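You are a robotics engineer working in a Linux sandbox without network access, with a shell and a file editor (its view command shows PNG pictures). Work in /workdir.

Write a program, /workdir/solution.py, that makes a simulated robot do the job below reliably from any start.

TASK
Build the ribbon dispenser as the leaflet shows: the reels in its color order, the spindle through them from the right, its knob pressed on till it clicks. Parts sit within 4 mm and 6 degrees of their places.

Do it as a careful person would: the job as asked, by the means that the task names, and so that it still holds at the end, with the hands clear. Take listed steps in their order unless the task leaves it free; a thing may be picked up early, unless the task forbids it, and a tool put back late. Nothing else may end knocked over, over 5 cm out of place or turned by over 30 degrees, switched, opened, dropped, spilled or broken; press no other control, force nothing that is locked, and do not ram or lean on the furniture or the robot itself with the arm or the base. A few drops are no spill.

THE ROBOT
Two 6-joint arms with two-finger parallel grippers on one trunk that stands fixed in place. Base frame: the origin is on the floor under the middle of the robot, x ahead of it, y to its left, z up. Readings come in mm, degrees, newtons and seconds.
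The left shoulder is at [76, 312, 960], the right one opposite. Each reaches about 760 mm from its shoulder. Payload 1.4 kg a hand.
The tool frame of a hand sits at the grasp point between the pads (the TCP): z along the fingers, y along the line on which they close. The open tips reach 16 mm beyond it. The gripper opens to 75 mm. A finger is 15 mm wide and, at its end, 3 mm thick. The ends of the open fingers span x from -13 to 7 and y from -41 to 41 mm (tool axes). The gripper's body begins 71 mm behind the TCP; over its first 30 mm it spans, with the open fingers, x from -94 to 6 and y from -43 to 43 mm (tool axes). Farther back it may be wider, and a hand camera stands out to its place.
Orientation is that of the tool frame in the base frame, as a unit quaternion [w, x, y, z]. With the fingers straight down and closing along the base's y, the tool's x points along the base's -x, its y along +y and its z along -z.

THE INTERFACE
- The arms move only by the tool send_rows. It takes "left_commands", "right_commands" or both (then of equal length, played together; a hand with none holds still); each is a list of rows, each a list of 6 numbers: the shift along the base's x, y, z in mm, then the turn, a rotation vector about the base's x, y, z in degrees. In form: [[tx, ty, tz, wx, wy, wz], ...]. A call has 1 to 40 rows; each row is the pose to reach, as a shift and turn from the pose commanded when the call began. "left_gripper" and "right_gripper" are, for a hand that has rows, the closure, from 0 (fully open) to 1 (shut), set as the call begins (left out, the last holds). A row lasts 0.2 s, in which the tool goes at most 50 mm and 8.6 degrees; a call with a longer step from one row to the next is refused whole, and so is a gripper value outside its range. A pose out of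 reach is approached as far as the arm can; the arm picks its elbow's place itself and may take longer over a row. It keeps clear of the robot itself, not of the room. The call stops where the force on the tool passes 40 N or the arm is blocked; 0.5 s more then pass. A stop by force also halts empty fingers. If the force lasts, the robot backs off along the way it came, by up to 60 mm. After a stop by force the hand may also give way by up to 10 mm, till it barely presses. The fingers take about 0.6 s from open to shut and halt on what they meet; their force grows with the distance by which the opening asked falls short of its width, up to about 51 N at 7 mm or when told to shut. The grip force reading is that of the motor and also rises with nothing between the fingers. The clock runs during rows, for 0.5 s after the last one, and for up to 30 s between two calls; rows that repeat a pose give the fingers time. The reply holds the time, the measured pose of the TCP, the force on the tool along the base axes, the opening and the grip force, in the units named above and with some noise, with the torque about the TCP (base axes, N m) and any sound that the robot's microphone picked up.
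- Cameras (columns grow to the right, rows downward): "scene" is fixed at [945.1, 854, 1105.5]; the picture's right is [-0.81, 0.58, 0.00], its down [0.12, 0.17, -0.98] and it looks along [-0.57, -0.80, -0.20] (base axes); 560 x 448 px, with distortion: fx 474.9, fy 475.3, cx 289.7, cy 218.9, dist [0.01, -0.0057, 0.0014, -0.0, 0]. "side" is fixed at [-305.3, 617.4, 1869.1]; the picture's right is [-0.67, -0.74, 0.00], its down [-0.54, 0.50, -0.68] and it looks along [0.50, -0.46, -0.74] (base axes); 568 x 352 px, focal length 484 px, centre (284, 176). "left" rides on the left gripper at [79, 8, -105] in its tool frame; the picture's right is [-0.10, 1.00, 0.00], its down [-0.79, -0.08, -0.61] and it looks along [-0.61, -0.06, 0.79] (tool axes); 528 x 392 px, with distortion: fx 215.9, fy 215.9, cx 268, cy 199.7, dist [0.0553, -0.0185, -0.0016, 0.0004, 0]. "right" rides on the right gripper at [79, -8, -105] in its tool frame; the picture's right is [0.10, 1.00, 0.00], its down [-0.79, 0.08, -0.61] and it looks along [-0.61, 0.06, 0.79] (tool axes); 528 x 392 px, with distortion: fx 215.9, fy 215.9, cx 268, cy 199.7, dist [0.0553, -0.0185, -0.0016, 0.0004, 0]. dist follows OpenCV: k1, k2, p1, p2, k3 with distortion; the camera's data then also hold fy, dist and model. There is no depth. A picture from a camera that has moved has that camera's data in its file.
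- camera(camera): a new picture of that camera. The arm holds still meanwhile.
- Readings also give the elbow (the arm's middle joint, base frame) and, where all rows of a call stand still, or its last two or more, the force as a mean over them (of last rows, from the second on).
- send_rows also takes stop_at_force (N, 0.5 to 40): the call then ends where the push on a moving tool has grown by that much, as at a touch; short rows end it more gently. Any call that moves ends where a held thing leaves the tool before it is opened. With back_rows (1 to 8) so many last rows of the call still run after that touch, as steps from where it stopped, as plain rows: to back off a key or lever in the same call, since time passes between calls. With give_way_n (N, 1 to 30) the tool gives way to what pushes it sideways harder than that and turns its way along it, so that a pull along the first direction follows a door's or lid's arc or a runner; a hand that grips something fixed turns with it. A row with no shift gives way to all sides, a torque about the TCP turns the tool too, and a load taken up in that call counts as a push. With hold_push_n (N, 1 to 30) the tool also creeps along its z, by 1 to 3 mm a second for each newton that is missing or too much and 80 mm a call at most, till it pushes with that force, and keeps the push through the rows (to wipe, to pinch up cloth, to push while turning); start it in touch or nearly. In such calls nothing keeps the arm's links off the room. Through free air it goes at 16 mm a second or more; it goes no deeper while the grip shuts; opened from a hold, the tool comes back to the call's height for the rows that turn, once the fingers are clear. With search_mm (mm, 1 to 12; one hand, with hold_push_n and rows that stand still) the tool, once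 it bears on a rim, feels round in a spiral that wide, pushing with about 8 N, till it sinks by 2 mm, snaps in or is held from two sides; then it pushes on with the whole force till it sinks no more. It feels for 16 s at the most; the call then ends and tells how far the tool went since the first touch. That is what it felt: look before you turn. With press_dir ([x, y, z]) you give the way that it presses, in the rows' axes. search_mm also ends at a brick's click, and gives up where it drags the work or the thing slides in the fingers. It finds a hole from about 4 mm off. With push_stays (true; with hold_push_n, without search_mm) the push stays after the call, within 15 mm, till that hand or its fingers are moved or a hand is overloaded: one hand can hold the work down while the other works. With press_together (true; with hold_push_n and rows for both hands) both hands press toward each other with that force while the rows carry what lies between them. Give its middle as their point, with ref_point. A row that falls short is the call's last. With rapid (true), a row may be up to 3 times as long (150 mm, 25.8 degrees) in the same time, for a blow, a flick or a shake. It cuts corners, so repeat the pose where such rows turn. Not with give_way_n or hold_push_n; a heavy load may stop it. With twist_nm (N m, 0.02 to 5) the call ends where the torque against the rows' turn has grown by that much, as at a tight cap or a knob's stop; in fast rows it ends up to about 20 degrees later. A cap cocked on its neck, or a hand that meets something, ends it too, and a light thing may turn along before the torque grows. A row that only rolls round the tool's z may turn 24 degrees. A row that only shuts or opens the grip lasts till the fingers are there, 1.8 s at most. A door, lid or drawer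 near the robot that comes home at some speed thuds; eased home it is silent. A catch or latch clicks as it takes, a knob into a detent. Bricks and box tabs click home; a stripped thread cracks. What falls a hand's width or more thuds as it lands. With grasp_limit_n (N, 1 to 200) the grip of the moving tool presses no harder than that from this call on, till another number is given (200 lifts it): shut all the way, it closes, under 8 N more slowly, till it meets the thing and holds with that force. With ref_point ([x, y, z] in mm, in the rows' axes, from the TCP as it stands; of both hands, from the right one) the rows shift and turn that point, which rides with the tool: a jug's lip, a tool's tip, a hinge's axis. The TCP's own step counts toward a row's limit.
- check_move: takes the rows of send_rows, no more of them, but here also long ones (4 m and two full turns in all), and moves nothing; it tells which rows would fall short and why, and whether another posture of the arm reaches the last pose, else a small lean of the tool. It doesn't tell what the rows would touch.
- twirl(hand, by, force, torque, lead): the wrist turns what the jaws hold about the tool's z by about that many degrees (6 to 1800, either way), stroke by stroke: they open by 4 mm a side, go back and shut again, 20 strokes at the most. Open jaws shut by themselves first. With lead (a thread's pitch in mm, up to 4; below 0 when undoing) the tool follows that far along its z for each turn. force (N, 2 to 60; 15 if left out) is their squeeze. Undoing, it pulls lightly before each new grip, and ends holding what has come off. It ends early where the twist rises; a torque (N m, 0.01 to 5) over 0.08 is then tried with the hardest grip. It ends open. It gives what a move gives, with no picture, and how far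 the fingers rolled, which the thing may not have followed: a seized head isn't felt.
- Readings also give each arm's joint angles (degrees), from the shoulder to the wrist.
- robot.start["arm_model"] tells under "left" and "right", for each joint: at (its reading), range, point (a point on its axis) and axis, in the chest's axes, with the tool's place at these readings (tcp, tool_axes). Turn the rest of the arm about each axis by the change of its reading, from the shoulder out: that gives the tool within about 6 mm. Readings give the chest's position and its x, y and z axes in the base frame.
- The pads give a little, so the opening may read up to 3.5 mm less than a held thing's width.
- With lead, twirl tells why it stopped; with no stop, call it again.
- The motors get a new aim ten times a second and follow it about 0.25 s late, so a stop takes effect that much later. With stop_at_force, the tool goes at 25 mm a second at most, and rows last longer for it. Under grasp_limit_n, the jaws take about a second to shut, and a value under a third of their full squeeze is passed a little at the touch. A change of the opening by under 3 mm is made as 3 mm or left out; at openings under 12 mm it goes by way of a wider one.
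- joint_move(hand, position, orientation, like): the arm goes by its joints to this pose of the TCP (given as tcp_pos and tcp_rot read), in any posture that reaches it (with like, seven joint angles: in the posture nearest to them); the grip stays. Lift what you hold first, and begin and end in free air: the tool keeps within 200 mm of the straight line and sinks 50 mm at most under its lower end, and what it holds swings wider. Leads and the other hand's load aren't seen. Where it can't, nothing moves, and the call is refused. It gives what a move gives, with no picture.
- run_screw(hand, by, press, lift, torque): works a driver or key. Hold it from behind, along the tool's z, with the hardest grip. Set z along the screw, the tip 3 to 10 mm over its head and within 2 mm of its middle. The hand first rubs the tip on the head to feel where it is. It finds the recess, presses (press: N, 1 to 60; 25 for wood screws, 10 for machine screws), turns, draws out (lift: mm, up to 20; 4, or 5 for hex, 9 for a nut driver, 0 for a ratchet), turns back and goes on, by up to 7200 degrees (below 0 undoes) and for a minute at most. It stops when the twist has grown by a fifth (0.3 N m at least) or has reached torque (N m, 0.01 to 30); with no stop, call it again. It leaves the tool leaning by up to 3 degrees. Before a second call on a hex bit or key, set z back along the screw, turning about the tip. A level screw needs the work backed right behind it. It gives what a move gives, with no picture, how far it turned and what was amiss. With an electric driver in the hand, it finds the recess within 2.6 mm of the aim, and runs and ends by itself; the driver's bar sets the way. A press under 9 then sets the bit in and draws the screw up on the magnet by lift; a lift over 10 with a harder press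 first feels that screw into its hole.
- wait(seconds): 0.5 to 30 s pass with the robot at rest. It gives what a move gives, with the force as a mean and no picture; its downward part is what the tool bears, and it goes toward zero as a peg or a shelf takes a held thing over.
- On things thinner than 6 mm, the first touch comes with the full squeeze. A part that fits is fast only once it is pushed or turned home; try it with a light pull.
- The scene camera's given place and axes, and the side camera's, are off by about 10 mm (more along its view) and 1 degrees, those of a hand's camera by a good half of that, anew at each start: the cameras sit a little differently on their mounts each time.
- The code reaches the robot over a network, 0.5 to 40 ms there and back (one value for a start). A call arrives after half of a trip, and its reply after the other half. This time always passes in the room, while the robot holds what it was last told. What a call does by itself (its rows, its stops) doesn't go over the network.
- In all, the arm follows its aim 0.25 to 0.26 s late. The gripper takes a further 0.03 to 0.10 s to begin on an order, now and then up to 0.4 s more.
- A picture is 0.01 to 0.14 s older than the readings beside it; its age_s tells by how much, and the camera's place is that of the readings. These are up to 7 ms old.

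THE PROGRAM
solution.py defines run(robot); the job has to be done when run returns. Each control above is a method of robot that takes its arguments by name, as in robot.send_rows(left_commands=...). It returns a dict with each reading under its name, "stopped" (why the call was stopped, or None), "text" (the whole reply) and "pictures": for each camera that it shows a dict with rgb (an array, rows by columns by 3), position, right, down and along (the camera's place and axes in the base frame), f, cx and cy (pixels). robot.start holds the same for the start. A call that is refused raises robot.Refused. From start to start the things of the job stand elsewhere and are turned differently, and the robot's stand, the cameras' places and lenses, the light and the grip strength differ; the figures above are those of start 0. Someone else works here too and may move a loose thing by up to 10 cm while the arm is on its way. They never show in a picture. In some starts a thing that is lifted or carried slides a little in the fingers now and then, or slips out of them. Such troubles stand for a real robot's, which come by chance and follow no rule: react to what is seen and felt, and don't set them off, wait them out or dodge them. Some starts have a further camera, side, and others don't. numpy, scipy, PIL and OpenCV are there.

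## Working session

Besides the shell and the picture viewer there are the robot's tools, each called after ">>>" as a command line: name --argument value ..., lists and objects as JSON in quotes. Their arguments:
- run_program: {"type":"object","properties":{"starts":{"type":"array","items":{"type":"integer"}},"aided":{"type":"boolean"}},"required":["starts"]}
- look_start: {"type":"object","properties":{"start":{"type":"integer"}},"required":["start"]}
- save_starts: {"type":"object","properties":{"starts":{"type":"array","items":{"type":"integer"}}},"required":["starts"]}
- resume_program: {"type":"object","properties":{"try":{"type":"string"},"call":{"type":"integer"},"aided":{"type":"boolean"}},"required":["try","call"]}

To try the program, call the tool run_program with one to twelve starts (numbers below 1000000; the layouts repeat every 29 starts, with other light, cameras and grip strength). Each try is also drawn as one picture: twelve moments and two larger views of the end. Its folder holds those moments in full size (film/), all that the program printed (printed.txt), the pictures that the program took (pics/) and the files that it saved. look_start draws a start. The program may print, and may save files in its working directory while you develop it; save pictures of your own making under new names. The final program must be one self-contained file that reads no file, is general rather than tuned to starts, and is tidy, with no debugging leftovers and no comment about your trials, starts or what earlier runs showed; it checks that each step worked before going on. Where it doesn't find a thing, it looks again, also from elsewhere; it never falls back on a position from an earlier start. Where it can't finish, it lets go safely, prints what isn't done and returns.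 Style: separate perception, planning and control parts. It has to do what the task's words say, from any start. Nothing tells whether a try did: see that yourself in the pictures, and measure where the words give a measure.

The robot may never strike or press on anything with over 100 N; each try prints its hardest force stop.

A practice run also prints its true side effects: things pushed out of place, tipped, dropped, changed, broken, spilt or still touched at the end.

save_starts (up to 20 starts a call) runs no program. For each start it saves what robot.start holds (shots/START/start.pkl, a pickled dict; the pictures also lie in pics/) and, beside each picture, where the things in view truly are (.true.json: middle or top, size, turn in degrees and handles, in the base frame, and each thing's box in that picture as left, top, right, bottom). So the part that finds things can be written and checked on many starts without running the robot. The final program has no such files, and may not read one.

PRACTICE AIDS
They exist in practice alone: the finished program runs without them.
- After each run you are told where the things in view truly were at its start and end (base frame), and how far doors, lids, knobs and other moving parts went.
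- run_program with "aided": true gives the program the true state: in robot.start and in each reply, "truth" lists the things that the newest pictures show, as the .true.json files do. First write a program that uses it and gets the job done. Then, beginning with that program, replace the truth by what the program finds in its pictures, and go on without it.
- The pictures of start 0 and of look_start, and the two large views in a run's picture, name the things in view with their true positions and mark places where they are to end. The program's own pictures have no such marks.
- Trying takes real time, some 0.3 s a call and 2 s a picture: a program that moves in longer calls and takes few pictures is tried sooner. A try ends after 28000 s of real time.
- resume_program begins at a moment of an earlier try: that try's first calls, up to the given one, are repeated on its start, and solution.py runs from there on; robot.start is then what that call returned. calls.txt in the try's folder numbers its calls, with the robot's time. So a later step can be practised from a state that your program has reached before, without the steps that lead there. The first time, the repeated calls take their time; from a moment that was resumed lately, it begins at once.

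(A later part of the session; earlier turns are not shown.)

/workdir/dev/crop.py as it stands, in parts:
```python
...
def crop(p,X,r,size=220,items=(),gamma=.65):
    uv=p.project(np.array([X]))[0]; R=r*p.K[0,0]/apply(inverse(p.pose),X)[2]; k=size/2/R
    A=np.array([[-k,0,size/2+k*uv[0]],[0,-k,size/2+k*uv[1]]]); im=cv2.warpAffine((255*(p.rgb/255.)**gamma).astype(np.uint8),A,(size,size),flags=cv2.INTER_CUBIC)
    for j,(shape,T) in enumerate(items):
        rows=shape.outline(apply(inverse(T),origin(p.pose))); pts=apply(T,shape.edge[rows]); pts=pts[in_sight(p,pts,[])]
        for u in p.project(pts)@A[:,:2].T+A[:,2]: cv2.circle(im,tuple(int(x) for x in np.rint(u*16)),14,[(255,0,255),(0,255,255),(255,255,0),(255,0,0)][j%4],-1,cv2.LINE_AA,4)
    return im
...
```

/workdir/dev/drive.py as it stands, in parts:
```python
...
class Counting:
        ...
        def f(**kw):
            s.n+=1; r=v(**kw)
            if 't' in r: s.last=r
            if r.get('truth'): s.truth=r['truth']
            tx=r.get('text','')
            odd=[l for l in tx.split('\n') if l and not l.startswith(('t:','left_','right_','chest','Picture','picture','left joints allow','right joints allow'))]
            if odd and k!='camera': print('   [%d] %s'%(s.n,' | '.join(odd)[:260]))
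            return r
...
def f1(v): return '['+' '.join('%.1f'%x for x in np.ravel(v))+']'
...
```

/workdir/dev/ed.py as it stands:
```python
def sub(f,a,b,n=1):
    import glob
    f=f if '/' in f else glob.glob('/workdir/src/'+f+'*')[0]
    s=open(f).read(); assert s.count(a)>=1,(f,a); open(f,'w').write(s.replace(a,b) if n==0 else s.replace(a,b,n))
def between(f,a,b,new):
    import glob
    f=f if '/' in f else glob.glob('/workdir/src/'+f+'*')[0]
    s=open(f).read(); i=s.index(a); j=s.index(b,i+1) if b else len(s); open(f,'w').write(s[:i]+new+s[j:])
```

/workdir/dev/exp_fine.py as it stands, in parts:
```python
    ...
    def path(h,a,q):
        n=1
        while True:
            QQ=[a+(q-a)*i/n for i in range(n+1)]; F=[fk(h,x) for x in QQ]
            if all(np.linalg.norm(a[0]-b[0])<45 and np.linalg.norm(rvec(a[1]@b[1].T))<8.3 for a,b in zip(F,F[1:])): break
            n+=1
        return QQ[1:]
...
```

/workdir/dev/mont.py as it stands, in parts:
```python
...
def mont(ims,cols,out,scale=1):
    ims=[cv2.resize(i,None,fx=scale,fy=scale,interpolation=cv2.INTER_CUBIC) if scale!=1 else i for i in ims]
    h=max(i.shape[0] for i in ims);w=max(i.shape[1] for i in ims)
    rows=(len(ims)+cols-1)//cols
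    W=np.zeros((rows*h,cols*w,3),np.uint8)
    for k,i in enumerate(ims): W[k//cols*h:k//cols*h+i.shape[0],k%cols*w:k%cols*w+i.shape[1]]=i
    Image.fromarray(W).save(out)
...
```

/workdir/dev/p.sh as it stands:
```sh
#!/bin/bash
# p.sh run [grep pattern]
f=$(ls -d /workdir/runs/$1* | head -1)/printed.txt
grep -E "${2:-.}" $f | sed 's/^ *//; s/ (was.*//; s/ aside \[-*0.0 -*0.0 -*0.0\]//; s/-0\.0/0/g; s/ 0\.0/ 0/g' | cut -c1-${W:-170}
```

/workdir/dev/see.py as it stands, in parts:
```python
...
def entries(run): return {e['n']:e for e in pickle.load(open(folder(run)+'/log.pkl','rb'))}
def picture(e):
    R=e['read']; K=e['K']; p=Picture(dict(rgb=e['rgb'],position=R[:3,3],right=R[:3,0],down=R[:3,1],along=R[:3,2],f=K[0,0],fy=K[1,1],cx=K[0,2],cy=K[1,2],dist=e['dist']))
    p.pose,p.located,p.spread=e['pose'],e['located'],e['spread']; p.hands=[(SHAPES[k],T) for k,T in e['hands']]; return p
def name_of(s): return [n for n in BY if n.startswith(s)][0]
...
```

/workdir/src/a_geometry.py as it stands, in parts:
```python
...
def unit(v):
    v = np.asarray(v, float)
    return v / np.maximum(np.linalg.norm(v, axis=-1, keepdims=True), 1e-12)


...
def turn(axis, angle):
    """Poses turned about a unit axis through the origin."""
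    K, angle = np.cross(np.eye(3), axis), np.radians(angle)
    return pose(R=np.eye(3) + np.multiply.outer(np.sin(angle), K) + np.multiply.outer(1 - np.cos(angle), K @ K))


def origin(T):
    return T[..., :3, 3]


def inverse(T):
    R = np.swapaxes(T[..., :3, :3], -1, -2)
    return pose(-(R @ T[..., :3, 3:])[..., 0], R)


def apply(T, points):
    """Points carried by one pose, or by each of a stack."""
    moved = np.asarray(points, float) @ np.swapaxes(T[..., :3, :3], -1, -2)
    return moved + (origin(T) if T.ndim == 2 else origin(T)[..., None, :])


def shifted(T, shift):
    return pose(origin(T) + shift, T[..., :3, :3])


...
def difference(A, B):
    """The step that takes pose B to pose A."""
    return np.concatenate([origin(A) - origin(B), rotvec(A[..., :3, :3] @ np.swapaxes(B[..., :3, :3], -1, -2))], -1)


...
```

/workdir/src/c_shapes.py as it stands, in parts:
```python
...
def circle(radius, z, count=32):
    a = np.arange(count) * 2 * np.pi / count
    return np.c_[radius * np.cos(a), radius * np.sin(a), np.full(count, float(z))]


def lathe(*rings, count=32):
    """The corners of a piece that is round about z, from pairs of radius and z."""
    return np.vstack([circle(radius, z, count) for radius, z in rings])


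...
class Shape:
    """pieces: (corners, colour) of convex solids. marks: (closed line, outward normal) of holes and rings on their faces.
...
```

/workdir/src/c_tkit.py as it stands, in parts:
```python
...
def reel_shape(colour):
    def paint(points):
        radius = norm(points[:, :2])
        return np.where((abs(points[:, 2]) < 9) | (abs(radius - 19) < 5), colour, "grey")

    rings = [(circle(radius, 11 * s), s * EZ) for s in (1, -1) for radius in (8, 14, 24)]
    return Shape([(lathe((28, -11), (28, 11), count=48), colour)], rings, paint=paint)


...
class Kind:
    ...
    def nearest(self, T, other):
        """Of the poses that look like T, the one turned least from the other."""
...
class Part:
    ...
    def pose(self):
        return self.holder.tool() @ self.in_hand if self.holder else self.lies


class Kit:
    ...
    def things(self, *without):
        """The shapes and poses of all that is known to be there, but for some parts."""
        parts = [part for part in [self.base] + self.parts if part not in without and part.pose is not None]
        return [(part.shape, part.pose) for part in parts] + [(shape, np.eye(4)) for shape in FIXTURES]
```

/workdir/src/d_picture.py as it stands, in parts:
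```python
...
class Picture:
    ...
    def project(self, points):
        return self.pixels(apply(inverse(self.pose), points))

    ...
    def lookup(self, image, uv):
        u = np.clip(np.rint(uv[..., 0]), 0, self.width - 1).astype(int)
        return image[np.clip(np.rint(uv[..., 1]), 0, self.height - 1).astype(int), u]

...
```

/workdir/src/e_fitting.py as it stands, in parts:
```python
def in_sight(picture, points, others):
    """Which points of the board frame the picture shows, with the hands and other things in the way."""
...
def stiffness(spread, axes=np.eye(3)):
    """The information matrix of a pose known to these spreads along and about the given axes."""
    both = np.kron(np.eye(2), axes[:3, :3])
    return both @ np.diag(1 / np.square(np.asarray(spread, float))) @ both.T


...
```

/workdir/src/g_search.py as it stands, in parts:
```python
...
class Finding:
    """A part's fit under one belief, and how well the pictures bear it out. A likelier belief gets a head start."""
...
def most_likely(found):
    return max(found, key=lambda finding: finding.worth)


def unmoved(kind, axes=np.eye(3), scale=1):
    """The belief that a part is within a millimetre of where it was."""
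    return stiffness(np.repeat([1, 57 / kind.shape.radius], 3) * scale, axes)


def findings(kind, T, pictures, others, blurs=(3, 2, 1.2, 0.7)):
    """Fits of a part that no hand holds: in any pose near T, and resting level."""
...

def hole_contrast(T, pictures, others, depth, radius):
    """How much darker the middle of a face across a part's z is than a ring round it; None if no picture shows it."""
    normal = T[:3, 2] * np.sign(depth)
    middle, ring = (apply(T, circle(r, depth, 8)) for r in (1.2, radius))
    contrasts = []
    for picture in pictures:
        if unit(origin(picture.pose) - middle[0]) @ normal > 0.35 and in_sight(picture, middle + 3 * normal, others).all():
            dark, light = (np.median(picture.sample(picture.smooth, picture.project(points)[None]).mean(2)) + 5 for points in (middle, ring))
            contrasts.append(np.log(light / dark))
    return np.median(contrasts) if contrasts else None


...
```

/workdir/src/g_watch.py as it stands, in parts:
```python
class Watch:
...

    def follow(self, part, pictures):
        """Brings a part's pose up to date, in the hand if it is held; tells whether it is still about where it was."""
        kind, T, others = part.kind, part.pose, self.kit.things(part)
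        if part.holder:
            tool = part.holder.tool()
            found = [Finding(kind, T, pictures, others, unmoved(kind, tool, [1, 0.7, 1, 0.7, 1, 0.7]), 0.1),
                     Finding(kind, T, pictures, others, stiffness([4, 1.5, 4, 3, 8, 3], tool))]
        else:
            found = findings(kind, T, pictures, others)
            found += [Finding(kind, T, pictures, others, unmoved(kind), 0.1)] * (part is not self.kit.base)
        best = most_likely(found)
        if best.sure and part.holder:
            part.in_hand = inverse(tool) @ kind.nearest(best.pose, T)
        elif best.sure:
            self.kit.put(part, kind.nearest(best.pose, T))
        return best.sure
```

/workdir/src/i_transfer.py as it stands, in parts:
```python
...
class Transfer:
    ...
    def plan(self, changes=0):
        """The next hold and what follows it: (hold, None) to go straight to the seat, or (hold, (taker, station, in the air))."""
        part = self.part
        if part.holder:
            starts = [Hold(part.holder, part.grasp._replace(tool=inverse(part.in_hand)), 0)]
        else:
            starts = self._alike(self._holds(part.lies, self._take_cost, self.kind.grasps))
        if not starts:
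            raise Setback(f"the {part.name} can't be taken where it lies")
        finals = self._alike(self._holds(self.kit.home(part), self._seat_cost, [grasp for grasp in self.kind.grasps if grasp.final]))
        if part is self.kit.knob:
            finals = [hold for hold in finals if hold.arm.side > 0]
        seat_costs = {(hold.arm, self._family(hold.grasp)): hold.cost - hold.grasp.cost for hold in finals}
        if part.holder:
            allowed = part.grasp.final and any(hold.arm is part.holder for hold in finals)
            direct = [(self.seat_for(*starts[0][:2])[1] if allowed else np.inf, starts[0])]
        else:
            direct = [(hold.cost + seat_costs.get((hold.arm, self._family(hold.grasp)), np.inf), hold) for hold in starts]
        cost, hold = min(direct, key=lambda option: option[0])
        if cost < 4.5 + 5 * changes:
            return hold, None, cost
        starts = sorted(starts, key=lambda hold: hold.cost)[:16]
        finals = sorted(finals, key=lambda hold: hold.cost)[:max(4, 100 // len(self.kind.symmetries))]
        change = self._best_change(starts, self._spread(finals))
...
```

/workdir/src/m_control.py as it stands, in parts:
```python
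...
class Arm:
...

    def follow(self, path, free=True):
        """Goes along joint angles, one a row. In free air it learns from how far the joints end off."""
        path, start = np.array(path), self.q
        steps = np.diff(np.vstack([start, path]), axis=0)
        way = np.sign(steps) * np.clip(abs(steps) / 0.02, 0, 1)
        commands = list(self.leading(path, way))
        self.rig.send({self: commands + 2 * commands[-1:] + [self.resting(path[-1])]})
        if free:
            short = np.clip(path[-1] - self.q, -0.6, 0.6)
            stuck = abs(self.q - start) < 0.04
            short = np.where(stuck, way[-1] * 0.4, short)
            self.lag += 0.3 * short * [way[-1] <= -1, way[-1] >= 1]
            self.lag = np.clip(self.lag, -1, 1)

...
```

>>> resume_program --try "015_start5" --call 40 --aided true

```text
start 5: the program ran to its end; ended at 821 s after 358 calls; force stops 0; side effects: ribbon green is still touched; picture: runs/023_start5/film.png
truly, at the start (base frame, mm): dispenser base middle [455.0, 10.0, 771.0], turned -90.0 degrees; end post middle [505.0, 210.0, 799.0], turned -90.0 degrees; end post middle [505.0, 290.0, 799.0], turned -90.0 degrees; ribbon reel middle [403.0, -187.0, 760.0], turned 33.0 degrees; ribbon reel middle [341.0, 388.0, 760.0], turned -65.0 degrees; ribbon reel middle [398.0, -378.0, 760.0], turned 34.0 degrees; ribbon reel middle [299.0, 225.0, 760.0], turned 7.0 degrees; ribbon reel middle [410.0, 260.0, 760.0], turned -122.0 degrees; reel spindle middle [309.0, 5.0, 765.0], turned -180.0 degrees; top rail middle [586.0, -310.0, 758.0], turned -172.0 degrees; spindle knob middle [278.0, -223.0, 759.0], turned -18.0 degrees; ribbon dispenser board middle [415.0, 10.0, 752.0], turned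 -90.0 degrees
truly, at the end (base frame, mm): dispenser base middle [455.0, 10.0, 771.0], turned -90.0 degrees; end post middle [455.0, -72.0, 805.0], turned -91.0 degrees; end post middle [456.0, 92.0, 805.0], turned -91.0 degrees; ribbon reel middle [455.0, 66.0, 803.0], turned 0.0 degrees; ribbon reel middle [455.0, 39.0, 802.0], turned -1.0 degrees; ribbon reel middle [455.0, 10.0, 802.0], turned 180.0 degrees; ribbon reel middle [455.0, -18.0, 802.0], turned 179.0 degrees; ribbon reel middle [448.0, -47.0, 830.0], turned -177.0 degrees; reel spindle middle [309.0, 5.0, 765.0], turned -180.0 degrees; top rail middle [586.0, -309.0, 757.0], turned -172.0 degrees; spindle knob middle [278.0, -223.0, 759.0], turned -18.0 degrees; ribbon dispenser board middle [415.0, 10.0, 752.0], turned -90.0 degrees; ribbon dispenser leaflet middle [735.0, 37.0, 873.0], turned -97.0 degrees
ips [0.6 1.0 1.1] turn [0.2 -0.0 0.1] F [1.8 0.9 0.0]
[326] SEATED pink reel tips [-0.0 0.4 -0.2] turn [0.6 -0.0 0.5] base [0.3 -0.1 -0.1]
== saved 5 call 326 t 629 real 479
[326] PLAN green reel: left w56 yaw-51 tilt0 air to right w22 at [5.5 29.2 157.6] cost 5.2  1.0s
   [334] grasped, opening 54.8
   [339] green reel held moved [-1.7 -2.5 -2.4 1.0 -0.6 0.4]
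   [343] green reel held moved [3.5 -0.9 -5.0 1.6 -2.3 1.6]
   [350] grasped, opening 21.8
   [351] green reel held moved [2.7 4.3 -4.2 1.1 0.3 -0.3]
[351] PLAN green reel: right w22 yaw21 tilt72 direct cost 3.3  0.1s
   [355] measured tips [-3.0 -2.1 65.4] turn [-0.3 0.0 0.4] (was tips [-2.3 -1.6 64.1] turn [0.0 0.0 -0.0])
   [359] green reel held NOT SURE
green reel: the green reel is not seen where it should be
[360] PLAN green reel: right w22 yaw-0 tilt60 direct cost 2.7  0.1s
   [363] measured tips [-1.9 -1.5 60.4] turn [-0.3 -0.0 0.5] (was tips [-1.8 -1.2 60.1] turn [-0.2 0.0 0.3])
   [367] green reel held NOT SURE
green reel: the green reel is not seen where it should be
[368] PLAN green reel: right w22 yaw-1 tilt60 direct cost 2.6  0.1s
   [371] measured tips [-1.9 -1.2 62.7] turn [0.1 0.0 0.2] (was tips [-1.6 -0.6 62.3] turn [-0.1 -0.0 0.3])
   [375] green reel held NOT SURE
green reel: the green reel is not seen where it should be
[376] PLAN green reel: right w22 yaw-0 tilt60 direct cost 2.5  0.1s
   [379] measured tips [-1.6 1.4 64.2] turn [-0.0 0.0 0.2] (was tips [-1.5 1.6 63.8] turn [-0.1 0.0 0.4])
   [383] green reel held NOT SURE
green reel: the green reel is not seen where it should be
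[383] PLAN green reel: right w22 yaw-0 tilt60 direct cost 2.5  0.1s
   [386] measured tips [-0.6 0.1 65.3] turn [0.1 -0.0 -0.2] (was tips [0.5 -0.6 64.6] turn [0.1 0.0 -0.0])
   [390] green reel held NOT SURE
green reel: the green reel is not seen where it should be
[391] PLAN green reel: right w22 yaw-0 tilt60 direct cost 2.5  0.1s
   [394] measured tips [-0.2 -0.2 63.7] turn [0.2 -0.0 -0.2] (was tips [0.2 -0.3 63.0] turn [0.0 0.0 0.1])
   [398] green reel held NOT SURE
green reel: the green reel is not seen where it should be
Traceback (most recent call last):
  File "/workdir/dev/drive.py", line 86, in run
    try: f(robot)
         ~^^^^^^^
  File "solution.py", line 10, in run
    b.fit(part); save(b,str(k))
    ~~~~~^^^^^^
  File "/workdir/src/r_building.py", line 59, in fit
    raise GiveUp(f"the {part.name} is not fitted")
lib.GiveUp: the green reel is not fitted
calls 398 pictures 103 real 633
```

```bash
cd /workdir; dev/p.sh 023 "PLAN|SEATED|saved|NOT|: the|aimed" | head -60; S=280 C=4 F=1 python3 dev/see.py 023 green 55 343 351 355 358 359 367 375 383
```

```text
[40] PLAN right post: left w12 yaw-0 tilt50 direct cost 0  0.1s
[59] aimed in 4, J2, hover 5.7 tips [0.2 0.4 16.1 0.2 0 15.9] turn [0 0.3 -0.8]
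[62] aimed in 1, J2, hover 5.3 tips [-0.1 0.4 16.1 -0.1 0.2 15.9] turn [0.0 0.3 -0.4]
[69] SEATED right post tips [0.1 1.0 -0.1 0.1 1.0 -0.1] turn [0.3 -0.1 -0.1] base [-0.2 -0.2 0.2]
== saved 0 call 69 t 126 real 41
[69] PLAN left post: left w12 yaw-0 tilt50 direct cost 0  0.1s
[94] aimed in 11, J2, hover 6.2 tips [1.4 -0.9 16.0 1.4 -1.4 16.0] turn [0.2 -0.2 -1.2]
[100] aimed in 4, J2, hover 5.6 tips [0.3 0 15.9 0.3 -0.3 16.1] turn [0.2 -0.3 -0.8]
[103] aimed in 1, J2, hover 5.0 tips [-0.1 0.7 15.9 -0.1 0.4 16.1] turn [0.1 -0.3 -0.7] aside [-0.1 0.3 0]
[111] aimed in 6, J2, hover 5.1 tips [0.2 0.2 15.9 0.2 0.2 16.1] turn [0 -0.2 0] aside [0.5 0.3 0]
[123] aimed in 10, J2, hover 4.4 tips [-1.0 0.9 16.0 -1.0 0.9 16.0] turn [0.2 -0.1 0]
[131] aimed in 6, J2, hover 4.4 tips [0.0 -0.1 15.8 0 0.3 16.2] turn [-0.5 -1.0 0.9]
[143] aimed in 10, J2, hover 5.1 tips [-0.3 0.4 15.9 -0.3 -0.5 16.1] turn [0.3 -0.4 -1.9] aside [-0.1 0.3 0]
[152] SEATED left post tips [0.2 -0.7 1.0 0.2 -0.5 1.2] turn [-0.4 -0.3 0.3] base [0.2 -0.3 0]
== saved 1 call 152 t 251 real 177
[152] PLAN red reel: right w56 yaw45 tilt0 air to left w22 at [-52.7 -109.7 96.4] cost 4.1  0.9s
[175] PLAN red reel: left w22 yaw-47 tilt53 direct cost 3.0  0.1s
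[184] aimed in 2, J2, hover 4.7 tips [0.7 0.3 19.0] turn [-0.3 0 0.3]
[186] aimed in 0, J2, hover 4.4 tips [0.7 0.5 19.0] turn [-0.5 0 0.6]
[193] SEATED red reel tips [0.2 0.9 -0.3] turn [-1.2 0 0.3] base [0.2 0 0]
== saved 2 call 193 t 331 real 246
[193] PLAN yellow reel: left w56 yaw93 tilt0 air to right w22 at [-61.4 -111.4 181.8] cost 2.0  0.9s
[217] PLAN yellow reel: right w22 yaw1 tilt53 direct cost 0  0.1s
[226] aimed in 2, J2, hover 3.5 tips [0.0 -0.1 19.0] turn [0.2 0 -0.1]
[228] aimed in 0, J2, hover 2.9 tips [0 0.3 19.0] turn [0.0 0 -0.3]
[237] SEATED yellow reel tips [0.1 -0.6 -1.3] turn [-1.1 0 0.2] base [0.3 -0.1 0]
== saved 3 call 237 t 436 real 332
[237] PLAN blue reel: right w56 yaw-37 tilt0 air to left w22 at [-52.9 -7.5 130.9] cost 2.5  0.9s
[260] PLAN blue reel: left w22 yaw-44 tilt53 direct cost 1.2  0.1s
[273] aimed in 5, J2, hover 5.6 tips [0.4 0 19.0] turn [0.2 0 0.1]
[276] aimed in 1, J2, hover 5.5 tips [0.7 0.1 19.0] turn [0.0 0 -0.2]
[283] SEATED blue reel tips [-0.2 -0.7 -0.3] turn [-0.6 0 -0.6] base [0.3 -0.2 -0.1]
== saved 4 call 283 t 533 real 404
[283] PLAN pink reel: left w56 yaw-117 tilt0 air to right w22 at [-28.7 -99.0 143.6] cost 2.8  1.0s
[306] PLAN pink reel: right w22 yaw18 tilt54 direct cost 1.3  0.1s
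[317] aimed in 3, J2, hover 4.5 tips [-0.7 0 19.0] turn [-0.1 0 -0.7]
[319] aimed in 0, J2, hover 5.4 tips [-0.8 0.3 19.0] turn [-0.2 0 -0.4]
[326] SEATED pink reel tips [0 0.4 -0.2] turn [0.6 0 0.5] base [0.3 -0.1 -0.1]
== saved 5 call 326 t 629 real 479
[326] PLAN green reel: left w56 yaw-51 tilt0 air to right w22 at [5.5 29.2 157.6] cost 5.2  1.0s
[351] PLAN green reel: right w22 yaw21 tilt72 direct cost 3.3  0.1s
[359] green reel held NOT SURE
green reel: the green reel is not seen where it should be
[360] PLAN green reel: right w22 yaw-0 tilt60 direct cost 2.7  0.1s
[367] green reel held NOT SURE
green reel: the green reel is not seen where it should be
[368] PLAN green reel: right w22 yaw-1 tilt60 direct cost 2.6  0.1s
[375] green reel held NOT SURE
green reel: the green reel is not seen where it should be
[376] PLAN green reel: right w22 yaw-0 tilt60 direct cost 2.5  0.1s
[383] green reel held NOT SURE
green reel: the green reel is not seen where it should be
[383] PLAN green reel: right w22 yaw-0 tilt60 direct cost 2.5  0.1s
[390] green reel held NOT SURE
green reel: the green reel is not seen where it should be
[391] PLAN green reel: right w22 yaw-0 tilt60 direct cost 2.5  0.1s
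[398] green reel held NOT SURE
green reel: the green reel is not seen where it should be
lib.GiveUp: the green reel is not fitted
```

View /workdir/view/a.png

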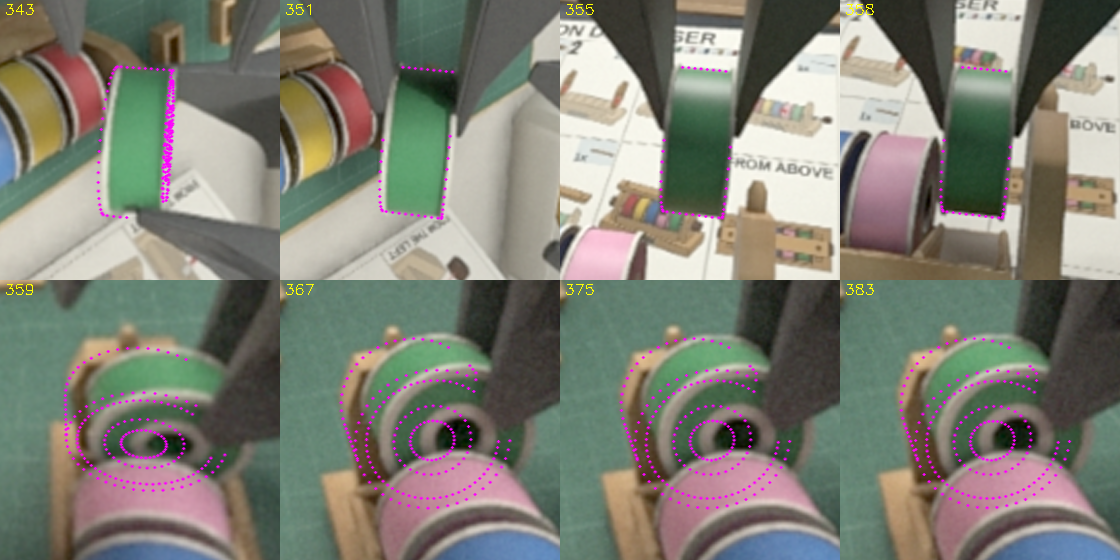

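```bash
cd /workdir; dev/p.sh 023 "^ *\[(17[0-9]|18[0-9]|21[0-9]|22[0-9])\].*(measured|moved)"; cat > dev/k3.py <<'E'
from see import *
E=entries('023'); ims=[]
def ring(p,T,r,z): return apply(T,circle(r,z,90))
for n,nm in((185,'red'),(186,'red'),(227,'yellow'),(228,'yellow'),(318,'pink'),(319,'pink')):
    if n not in E: continue
    e=E[n]; p=picture(e); part=BY[name_of(nm)]; T=e['parts'][part.name]
    ims.append(lab(crop(p,origin(T),36,400,[(part.shape,T)]),str(n)))
mont(ims,3,'/workdir/view/a.png')
E
python3 dev/k3.py
```

```text
[178] red reel held moved [6.4 -0.2 1.0 -0.3 0 0.5]
[178] measured tips [4.0 -1.7 63.2] turn [0 0 0.1]
[182] red reel held moved [-6.6 -1.0 0.9 0.7 0 -1.9]
[182] measured tips [-4.1 1.2 28.6] turn [0.8 0 -2.0]
[186] measured tips [1.6 -0.5 23.4] turn [-0.5 0 0.6]
[217] yellow reel held moved [2.6 2.0 -6.1 1.1 0.1 -1.0]
[220] measured tips [-1.6 -0.9 61.9] turn [-0.4 0 0.6]
[224] yellow reel held moved [-7.2 -1.3 0.6 1.1 0 -2.2]
[224] measured tips [-8.9 -2.3 28.0] turn [0.8 0 -2.2]
[228] measured tips [0.5 0.9 21.9] turn [0.0 0 -0.3]
```

View /workdir/view/a.png

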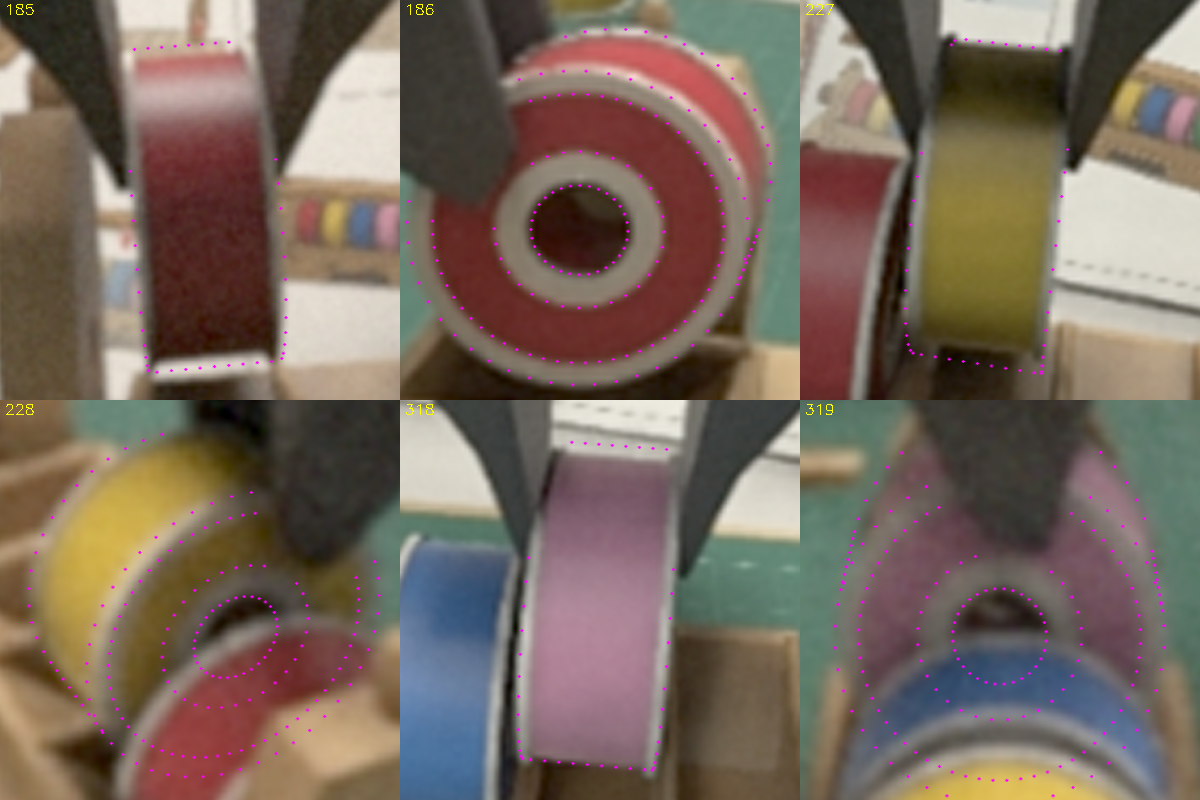

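```bash
cd /workdir; cat > dev/k3.py <<'E'
from see import *
E=entries('023')
def shape(r,t,R=28):
    rings = [(circle(radius, 11 * s), s * EZ) for s in (1, -1) for radius in (8, 14, 24)]
    return Shape([(lathe((r, t-11), (r, 11-t), count=48), 'red')]+[(lathe((R, s*11), (R, s*(11-t)), count=48), 'grey') for s in(1,-1)], rings)
pairs=[((185,186),'red'),((181,182),'red'),((227,228),'yellow'),((318,319),'pink'),((275,274),'blue')]
P={n:picture(E[n]) for ns,_ in pairs for n in ns if n in E}
for r in (25.5,26,26.5,27,27.5):
  for t in (1.5,2,2.5):
    S=shape(r,t); out=[]
    for ns,nm in pairs:
        if not all(n in E for n in ns): continue
        e=E[max(ns)]; name=name_of(nm); T=e['parts'][name]; others=[(BY[k].shape,v) for k,v in e['parts'].items() if k!=name and v is not None]
        best=max((Fit(S,shifted(T,d),[P[n] for n in ns],others,stiffness([4,4,4,3,3,3]),(2,1.2,.7,.5)) for d in ([0,0,0],[3,0,0])),key=lambda f:f.support); out.append(best.support)
    print(r,t,np.array(out),'%.3f'%np.mean(out))
E
python3 dev/k3.py
```

```text
25.5 1.5 [0.63 0.6  0.51 0.61 0.67] 0.602
25.5 2 [0.6  0.58 0.5  0.55 0.66] 0.576
25.5 2.5 [0.57 0.58 0.43 0.47 0.55] 0.520
26 1.5 [0.64 0.63 0.5  0.63 0.69] 0.618
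26 2 [0.62 0.61 0.51 0.57 0.69] 0.599
26 2.5 [0.6  0.58 0.46 0.48 0.56] 0.536
26.5 1.5 [0.67 0.66 0.54 0.67 0.73] 0.653
26.5 2 [0.64 0.64 0.52 0.62 0.72] 0.629
26.5 2.5 [0.61 0.6  0.48 0.5  0.61] 0.559
27 1.5 [0.66 0.65 0.55 0.69 0.73] 0.656
27 2 [0.64 0.64 0.52 0.63 0.73] 0.633
27 2.5 [0.61 0.61 0.48 0.53 0.61] 0.568
27.5 1.5 [0.67 0.63 0.52 0.66 0.72] 0.641
27.5 2 [0.65 0.62 0.5  0.61 0.72] 0.619
27.5 2.5 [0.62 0.6  0.47 0.51 0.6 ] 0.560
```

```bash
cd /workdir; python3 - <<'E'
import sys; sys.path.insert(0,'dev')
from ed import *
sub('c_shapes','XXXX','') if 0 else None
sub('c_tkit','''        return np.where((abs(points[:, 2]) < 9) | (abs(radius - 19) < 5), colour, "grey")''','''        return np.where((abs(points[:, 2]) < 9.4) | (abs(radius - 19) < 5), colour, "grey")''')
sub('c_tkit','''    return Shape([(lathe((28, -11), (28, 11), count=48), colour)], rings, paint=paint)''','''    flanges = [(lathe((28, 9.5 * s), (28, 11 * s), count=48), "grey") for s in (1, -1)]
    return Shape([(lathe((26.8, -9.5), (26.8, 9.5), count=48), colour)] + flanges, rings, paint=paint)''')
between('g_watch','        if part.holder:\n            tool','        if best.sure and part.holder','''        if part.holder:
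            tool = part.holder.tool()
            slid = stiffness([4, 1.5, 4, 3, 8, 3], tool)
            found = [Finding(kind, T, pictures, others, unmoved(kind, tool, [1, 0.7, 1, 0.7, 1, 0.7]), 0.1), Finding(kind, T, pictures, others, slid)]
            if len(pictures) > 1 or not most_likely(found).sure:
                found += [Finding(kind, shifted(T, step * tool[:3, k]), pictures, others, slid, -0.05) for k in (0, 2) for step in (-5, 5)]
        else:
            found = findings(kind, T, pictures, others)
            found += [Finding(kind, T, pictures, others, unmoved(kind), 0.1)] * (part is not self.kit.base)
            if not most_likely(found).sure:
                found += [finding for step in (EX, -EX, EY, -EY) for finding in findings(kind, shifted(T, 6 * step), pictures, others)]
        best = most_likely(found)
''')
E
dev/p.sh 023 "^ *\[(8[0-9]|9[0-9]|1[0-5][0-9])\]" | grep -v joints | cut -c1-130
```

```text
[83] left post held moved [3.3 -0.7 -6.0 -0.5 -10.9 -1.0]
[83] measured tips [10.8 -0.5 18.1 10.4 -1.0 22.7] turn [-0.1 -10.3 -1.0]
[94] aimed in 11, J2, hover 6.2 tips [1.4 -0.9 16.0 1.4 -1.4 16.0] turn [0.2 -0.2 -1.2]
[96] measured tips [4.6 -2.5 21.3 4.6 -2.9 21.6] turn [0.1 -0.7 -1.0]
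[100] aimed in 4, J2, hover 5.6 tips [0.3 0 15.9 0.3 -0.3 16.1] turn [0.2 -0.3 -0.8]
[101] line -> tips [2.4 -0.9 18.9 2.4 -1.1 19.1] turn [0.2 -0.5 -0.6] F [-0.9 -0.2 6.9]
[102] line -> tips [-1.6 0.4 19.8 -1.6 0.3 19.6] turn [0.2 0.3 -0.1] F [0.5 -0.3 0]
[103] aimed in 1, J2, hover 5.0 tips [-0.1 0.7 15.9 -0.1 0.4 16.1] turn [0.1 -0.3 -0.7] aside [-0.1 0.3 0]
[104] line -> tips [5.0 -1.4 18.9 5.0 -1.5 19.4] turn [0.0 -1.1 -0.3] F [-3.0 1.1 5.9]
[105] line -> tips [-1.4 0.3 19.9 -1.4 0.3 19.7] turn [0.3 0.4 0.1] F [0.8 -0.2 0]
[111] aimed in 6, J2, hover 5.1 tips [0.2 0.2 15.9 0.2 0.2 16.1] turn [0 -0.2 0] aside [0.5 0.3 0]
[112] line -> tips [2.1 -0.9 19.5 2.1 -0.9 19.6] turn [0.0 -0.3 0] F [0.5 -2.3 8.5]
[113] line -> tips [-1.2 0.7 19.5 -1.2 0.7 19.3] turn [0.1 0.4 0] F [-1.8 1.2 -1.7]
[123] aimed in 10, J2, hover 4.4 tips [-1.0 0.9 16.0 -1.0 0.9 16.0] turn [0.2 -0.1 0]
[125] measured tips [0.3 0 18.2 0.3 -0.1 18.5] turn [0.0 -0.6 -0.2]
[131] aimed in 6, J2, hover 4.4 tips [0.0 -0.1 15.8 0 0.3 16.2] turn [-0.5 -1.0 0.9]
[132] line -> tips [3.8 -1.0 17.2 3.8 -1.0 17.8] turn [-0.1 -1.2 -0.1] F [-2.3 2.5 4.9]
[133] line -> tips [-5.7 3.0 20.7 -5.7 3.1 20.3] turn [0.5 0.7 0.1] F [-0.4 -0.3 0.1]
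[143] aimed in 10, J2, hover 5.1 tips [-0.3 0.4 15.9 -0.3 -0.5 16.1] turn [0.3 -0.4 -1.9] aside [-0.1 0.3 0]
[144] line -> tips [-0.8 -0.3 6.3 -0.8 -0.4 6.3] turn [0.0 0 -0.1] F [0.6 -1.0 -0.5]
[145] line -> tips [-0.7 -0.2 3.6 -0.7 -0.2 3.7] turn [-0.2 -0.2 -0.1] F [-2.6 1.3 3.4]
[146] line -> tips [-0.7 -0.4 3.3 -0.7 -0.4 3.4] turn [-0.1 -0.2 -0.1] F [-2.2 0.2 5.0]
[147] line -> tips [-0.3 0.3 2.9 -0.3 0.3 3.0] turn [-0.2 -0.2 -0.1] F [-3.4 1.6 5.9]
[152] left post moved [0.7 -0.8 -2.8 -0.3 -0.1 0.3]
[152] SEATED left post tips [0.2 -0.7 1.0 0.2 -0.5 1.2] turn [-0.4 -0.3 0.3] base [0.2 -0.3 0]
[152] PLAN red reel: right w56 yaw45 tilt0 air to left w22 at [-52.7 -109.7 96.4] cost 4.1  0.9s
[158] grasped, opening 55.1
```

```bash
cd /workdir; S=300 C=4 python3 dev/see.py 023 left,base 75 72 74 78 82 83 96 125 152 2>&1 | tail -1; python3 - <<'E'
import sys; sys.path.insert(0,'dev')
from see import *
print([ (n,e['arm'][0]) for n,e in entries('023').items() if 69<n<153])
E
```

```text
KeyError: 78
[(72, 'l'), (74, 'l'), (77, 'l'), (79, 'l'), (82, 'l'), (83, 'r'), (95, 'l'), (96, 'r'), (124, 'l'), (125, 'r'), (151, 'l'), (152, 'r')]
```

```bash
cd /workdir; S=300 C=4 python3 dev/see.py 023 left 70 74 77 79 82 83 96 125 152
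```

```text
(no output)
```

View /workdir/view/a.png

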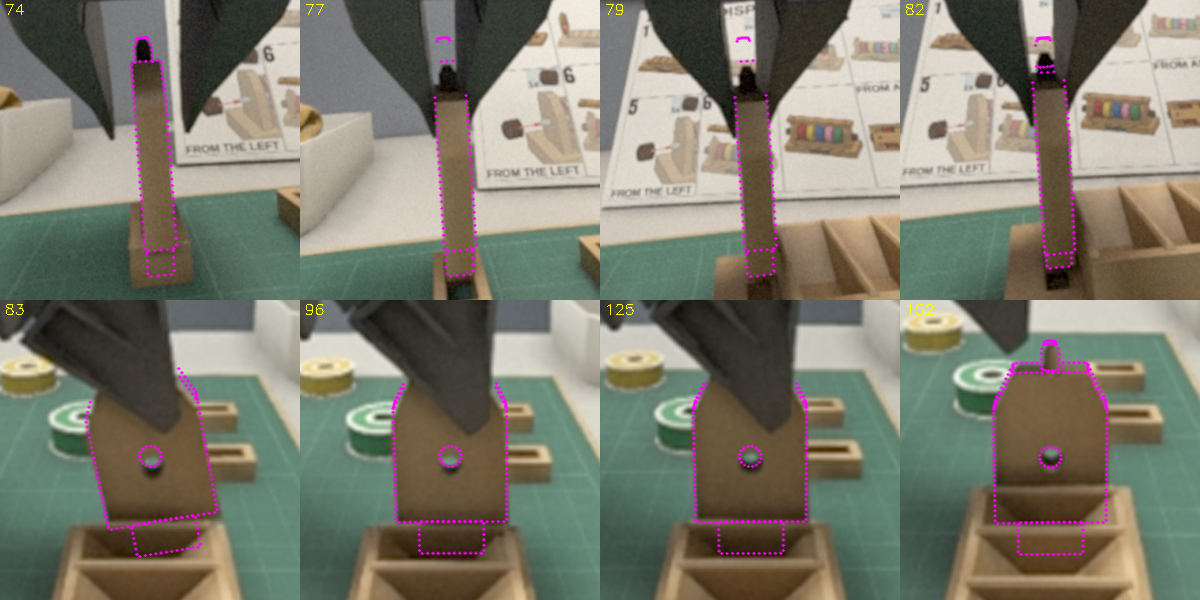

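```bash
cd /workdir; python3 - <<'E'
import sys; sys.path.insert(0,'dev')
from ed import *
between('g_watch','    def follow(',None,'''    def follow(self, part, pictures):
        """Brings a part's pose up to date, in the hand if it is held; tells whether it is still about where it was."""
        kind, T, others = part.kind, part.pose, self.kit.things(part)
        if part.holder:
            tool = part.holder.tool()
            best = held_finding(kind, T, tool, pictures, others)
        else:
            found = findings(kind, T, pictures, others)
            found += [Finding(kind, T, pictures, others, unmoved(kind), 0.1)] * (part is not self.kit.base)
            if not most_likely(found).sure:
                found += [finding for step in (EX, -EX, EY, -EY) for finding in findings(kind, shifted(T, 6 * step), pictures, others)]
            best = most_likely(found)
        if best.sure and part.holder:
            part.in_hand = inverse(tool) @ kind.nearest(best.pose, T)
        elif best.sure:
            self.kit.put(part, kind.nearest(best.pose, T))
        return best.sure
''')
sub('g_search','''def hole_contrast(''','''def held_finding(kind, T, tool, pictures, others):
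    """The likeliest fit of a held part, which may have slid or turned between the pads."""
    slid = stiffness([4, 1.5, 4, 3, 8, 3], tool)
    best = most_likely([Finding(kind, T, pictures, others, unmoved(kind, tool, [1, 0.7, 1, 0.7, 1, 0.7]), 0.1), Finding(kind, T, pictures, others, slid)])
    slides = [pose(step * axis) for axis in (EX, EZ) for step in (-4, 4)] + [turn(EY, angle * 50 / max(kind.shape.radius, 50)) for angle in (-7, 7)]
    for _ in range(3):
        starts = tool @ np.array(slides) @ inverse(tool) @ best.pose
        other = most_likely([Finding(kind, start, pictures, others, slid, blurs=(2, 1.2, 0.7)) for start in starts])
        if other.worth < best.worth + 0.03:
            break
        best = other
    return best


def hole_contrast(''')
E
cat > dev/k3.py <<'E'
from see import *
E=entries('023'); ims=[]
for ns,prev,nm in (((77,),None,'left'),((82,83),None,'left'),((95,96),None,'left'),((124,125),None,'left'),((351,),None,'green'),((358,359),None,'green'),((366,367),None,'green'),((227,228),None,'yellow')):
    e=E[max(ns)]; name=name_of(nm); T=e['parts'][name]; others=[(BY[k].shape,v) for k,v in e['parts'].items() if k!=name and v is not None]
    P=[picture(E[n]) for n in ns]; t=time.time(); f=held_finding(BY[name].kind,T,E[ns[0]]['tool'],P,others)
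    print(ns,f1(difference(BY[name].kind.nearest(f.pose,T),T)),'%.2f %.2f %.2f %.1fs'%(f.colours,f.support,f.seen,time.time()-t))
    ims.append(lab(crop(P[-1],origin(T),65,280,[(BY[name].shape,f.pose)]),str(ns)))
mont(ims,4,'/workdir/view/a.png')
E
python3 dev/k3.py
```

```text
(77,) [-0.1 -0.0 0.0 0.1 -0.1 -0.1] 0.68 0.55 0.08 0.1s
(82, 83) [0.8 -0.1 -5.9 -0.1 -2.0 -0.1] 0.91 0.76 0.26 0.3s
(95, 96) [-0.3 0.0 -5.2 -0.1 -1.4 0.0] 0.91 0.76 0.29 0.3s
(124, 125) [-0.2 -0.0 -3.1 -0.0 -0.7 -0.1] 0.89 0.76 0.28 0.2s
(351,) [-3.2 -3.8 3.7 -1.6 0.3 -0.1] 0.97 0.78 0.12 0.1s
(358, 359) [-8.5 0.1 0.0 0.4 0.0 1.3] 0.53 0.71 0.28 0.2s
(366, 367) [-9.1 0.1 -0.1 -0.7 0.0 0.7] 0.52 0.73 0.28 0.3s
(227, 228) [0.4 0.1 0.8 -1.1 0.0 0.5] 0.14 0.62 0.27 0.2s
```

View /workdir/view/a.png

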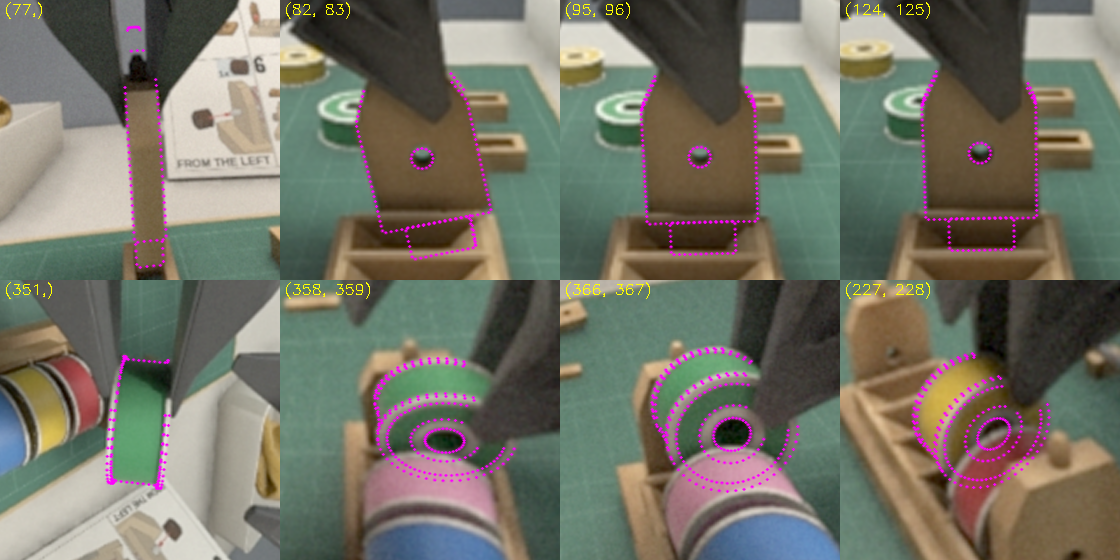

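```bash
cd /workdir; cat > dev/k3.py <<'E'
from see import *
E=entries('023')
PAL=np.array([(0,90,60),(200,200,200),(60,60,60),(200,150,80),(100,50,30),(255,0,0),(255,255,0),(0,0,255),(255,130,220),(0,255,0)],np.uint8)
ims=[]
for n in (185,227,228,359):
    p=picture(E[n]); ims.append(np.vstack([(255*(p.rgb/255.)**.7).astype(np.uint8)[::-1,::-1],PAL[p.colours][::-1,::-1]])[::,80:-80]); 
mont([cv2.resize(i,None,fx=.8,fy=.8,interpolation=cv2.INTER_AREA) for i in ims],4,'/workdir/view/a.png')
for n,nm in((227,'yellow'),(228,'yellow'),(185,'red'),(359,'green')):
    p=picture(E[n]); name=name_of(nm); T=E[228 if n==227 else n]['parts'][name]; S=BY[name].shape
    pts=apply(T,S.skin); r=np.flatnonzero((S.colour==BY[name].kind.colour)&((unit(origin(p.pose)-pts)*(S.normal@T[:3,:3].T)).sum(1)>.3)); r=r[in_sight(p,pts[r],[])]
    sm=np.log(cv2.GaussianBlur(p.rgb.astype(np.float32),(0,0),.8)+6); sm-=np.median(sm[p.mat],0); v=p.lookup(sm,p.project(pts[r])); c=p.lookup(p.colours,p.project(pts[r]))
    for k in np.unique(c): print(n,COLOURS[k],(c==k).sum(),np.median(np.c_[v[:,0]-v[:,1],v[:,2]-v[:,1],v.mean(1)][c==k],0))
E
python3 dev/k3.py
```

```text
227 grey 1 [ 0.47 -0.04  0.32]
227 wood 10 [ 0.6  -0.42 -0.89]
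227 yellow 21 [ 0.61 -0.87 -0.29]
228 wood 10 [ 0.53 -0.21 -0.15]
228 brown 3 [ 0.49 -0.1   0.11]
228 red 9 [ 1.4   0.11 -0.48]
228 yellow 32 [ 0.56 -0.81  0.1 ]
185 red 23 [ 1.21  0.06 -1.13]
185 pink 7 [0.65 0.17 0.56]
359 mat 5 [ 0.14 -0.11  0.29]
359 grey 12 [0.37 0.02 0.45]
359 dull 8 [ 0.28 -0.02  0.03]
359 wood 6 [ 0.52 -0.29 -0.26]
359 brown 1 [ 0.49 -0.08  0.11]
359 pink 3 [0.74 0.29 0.71]
359 green 22 [-0.29 -0.33  0.33]
```

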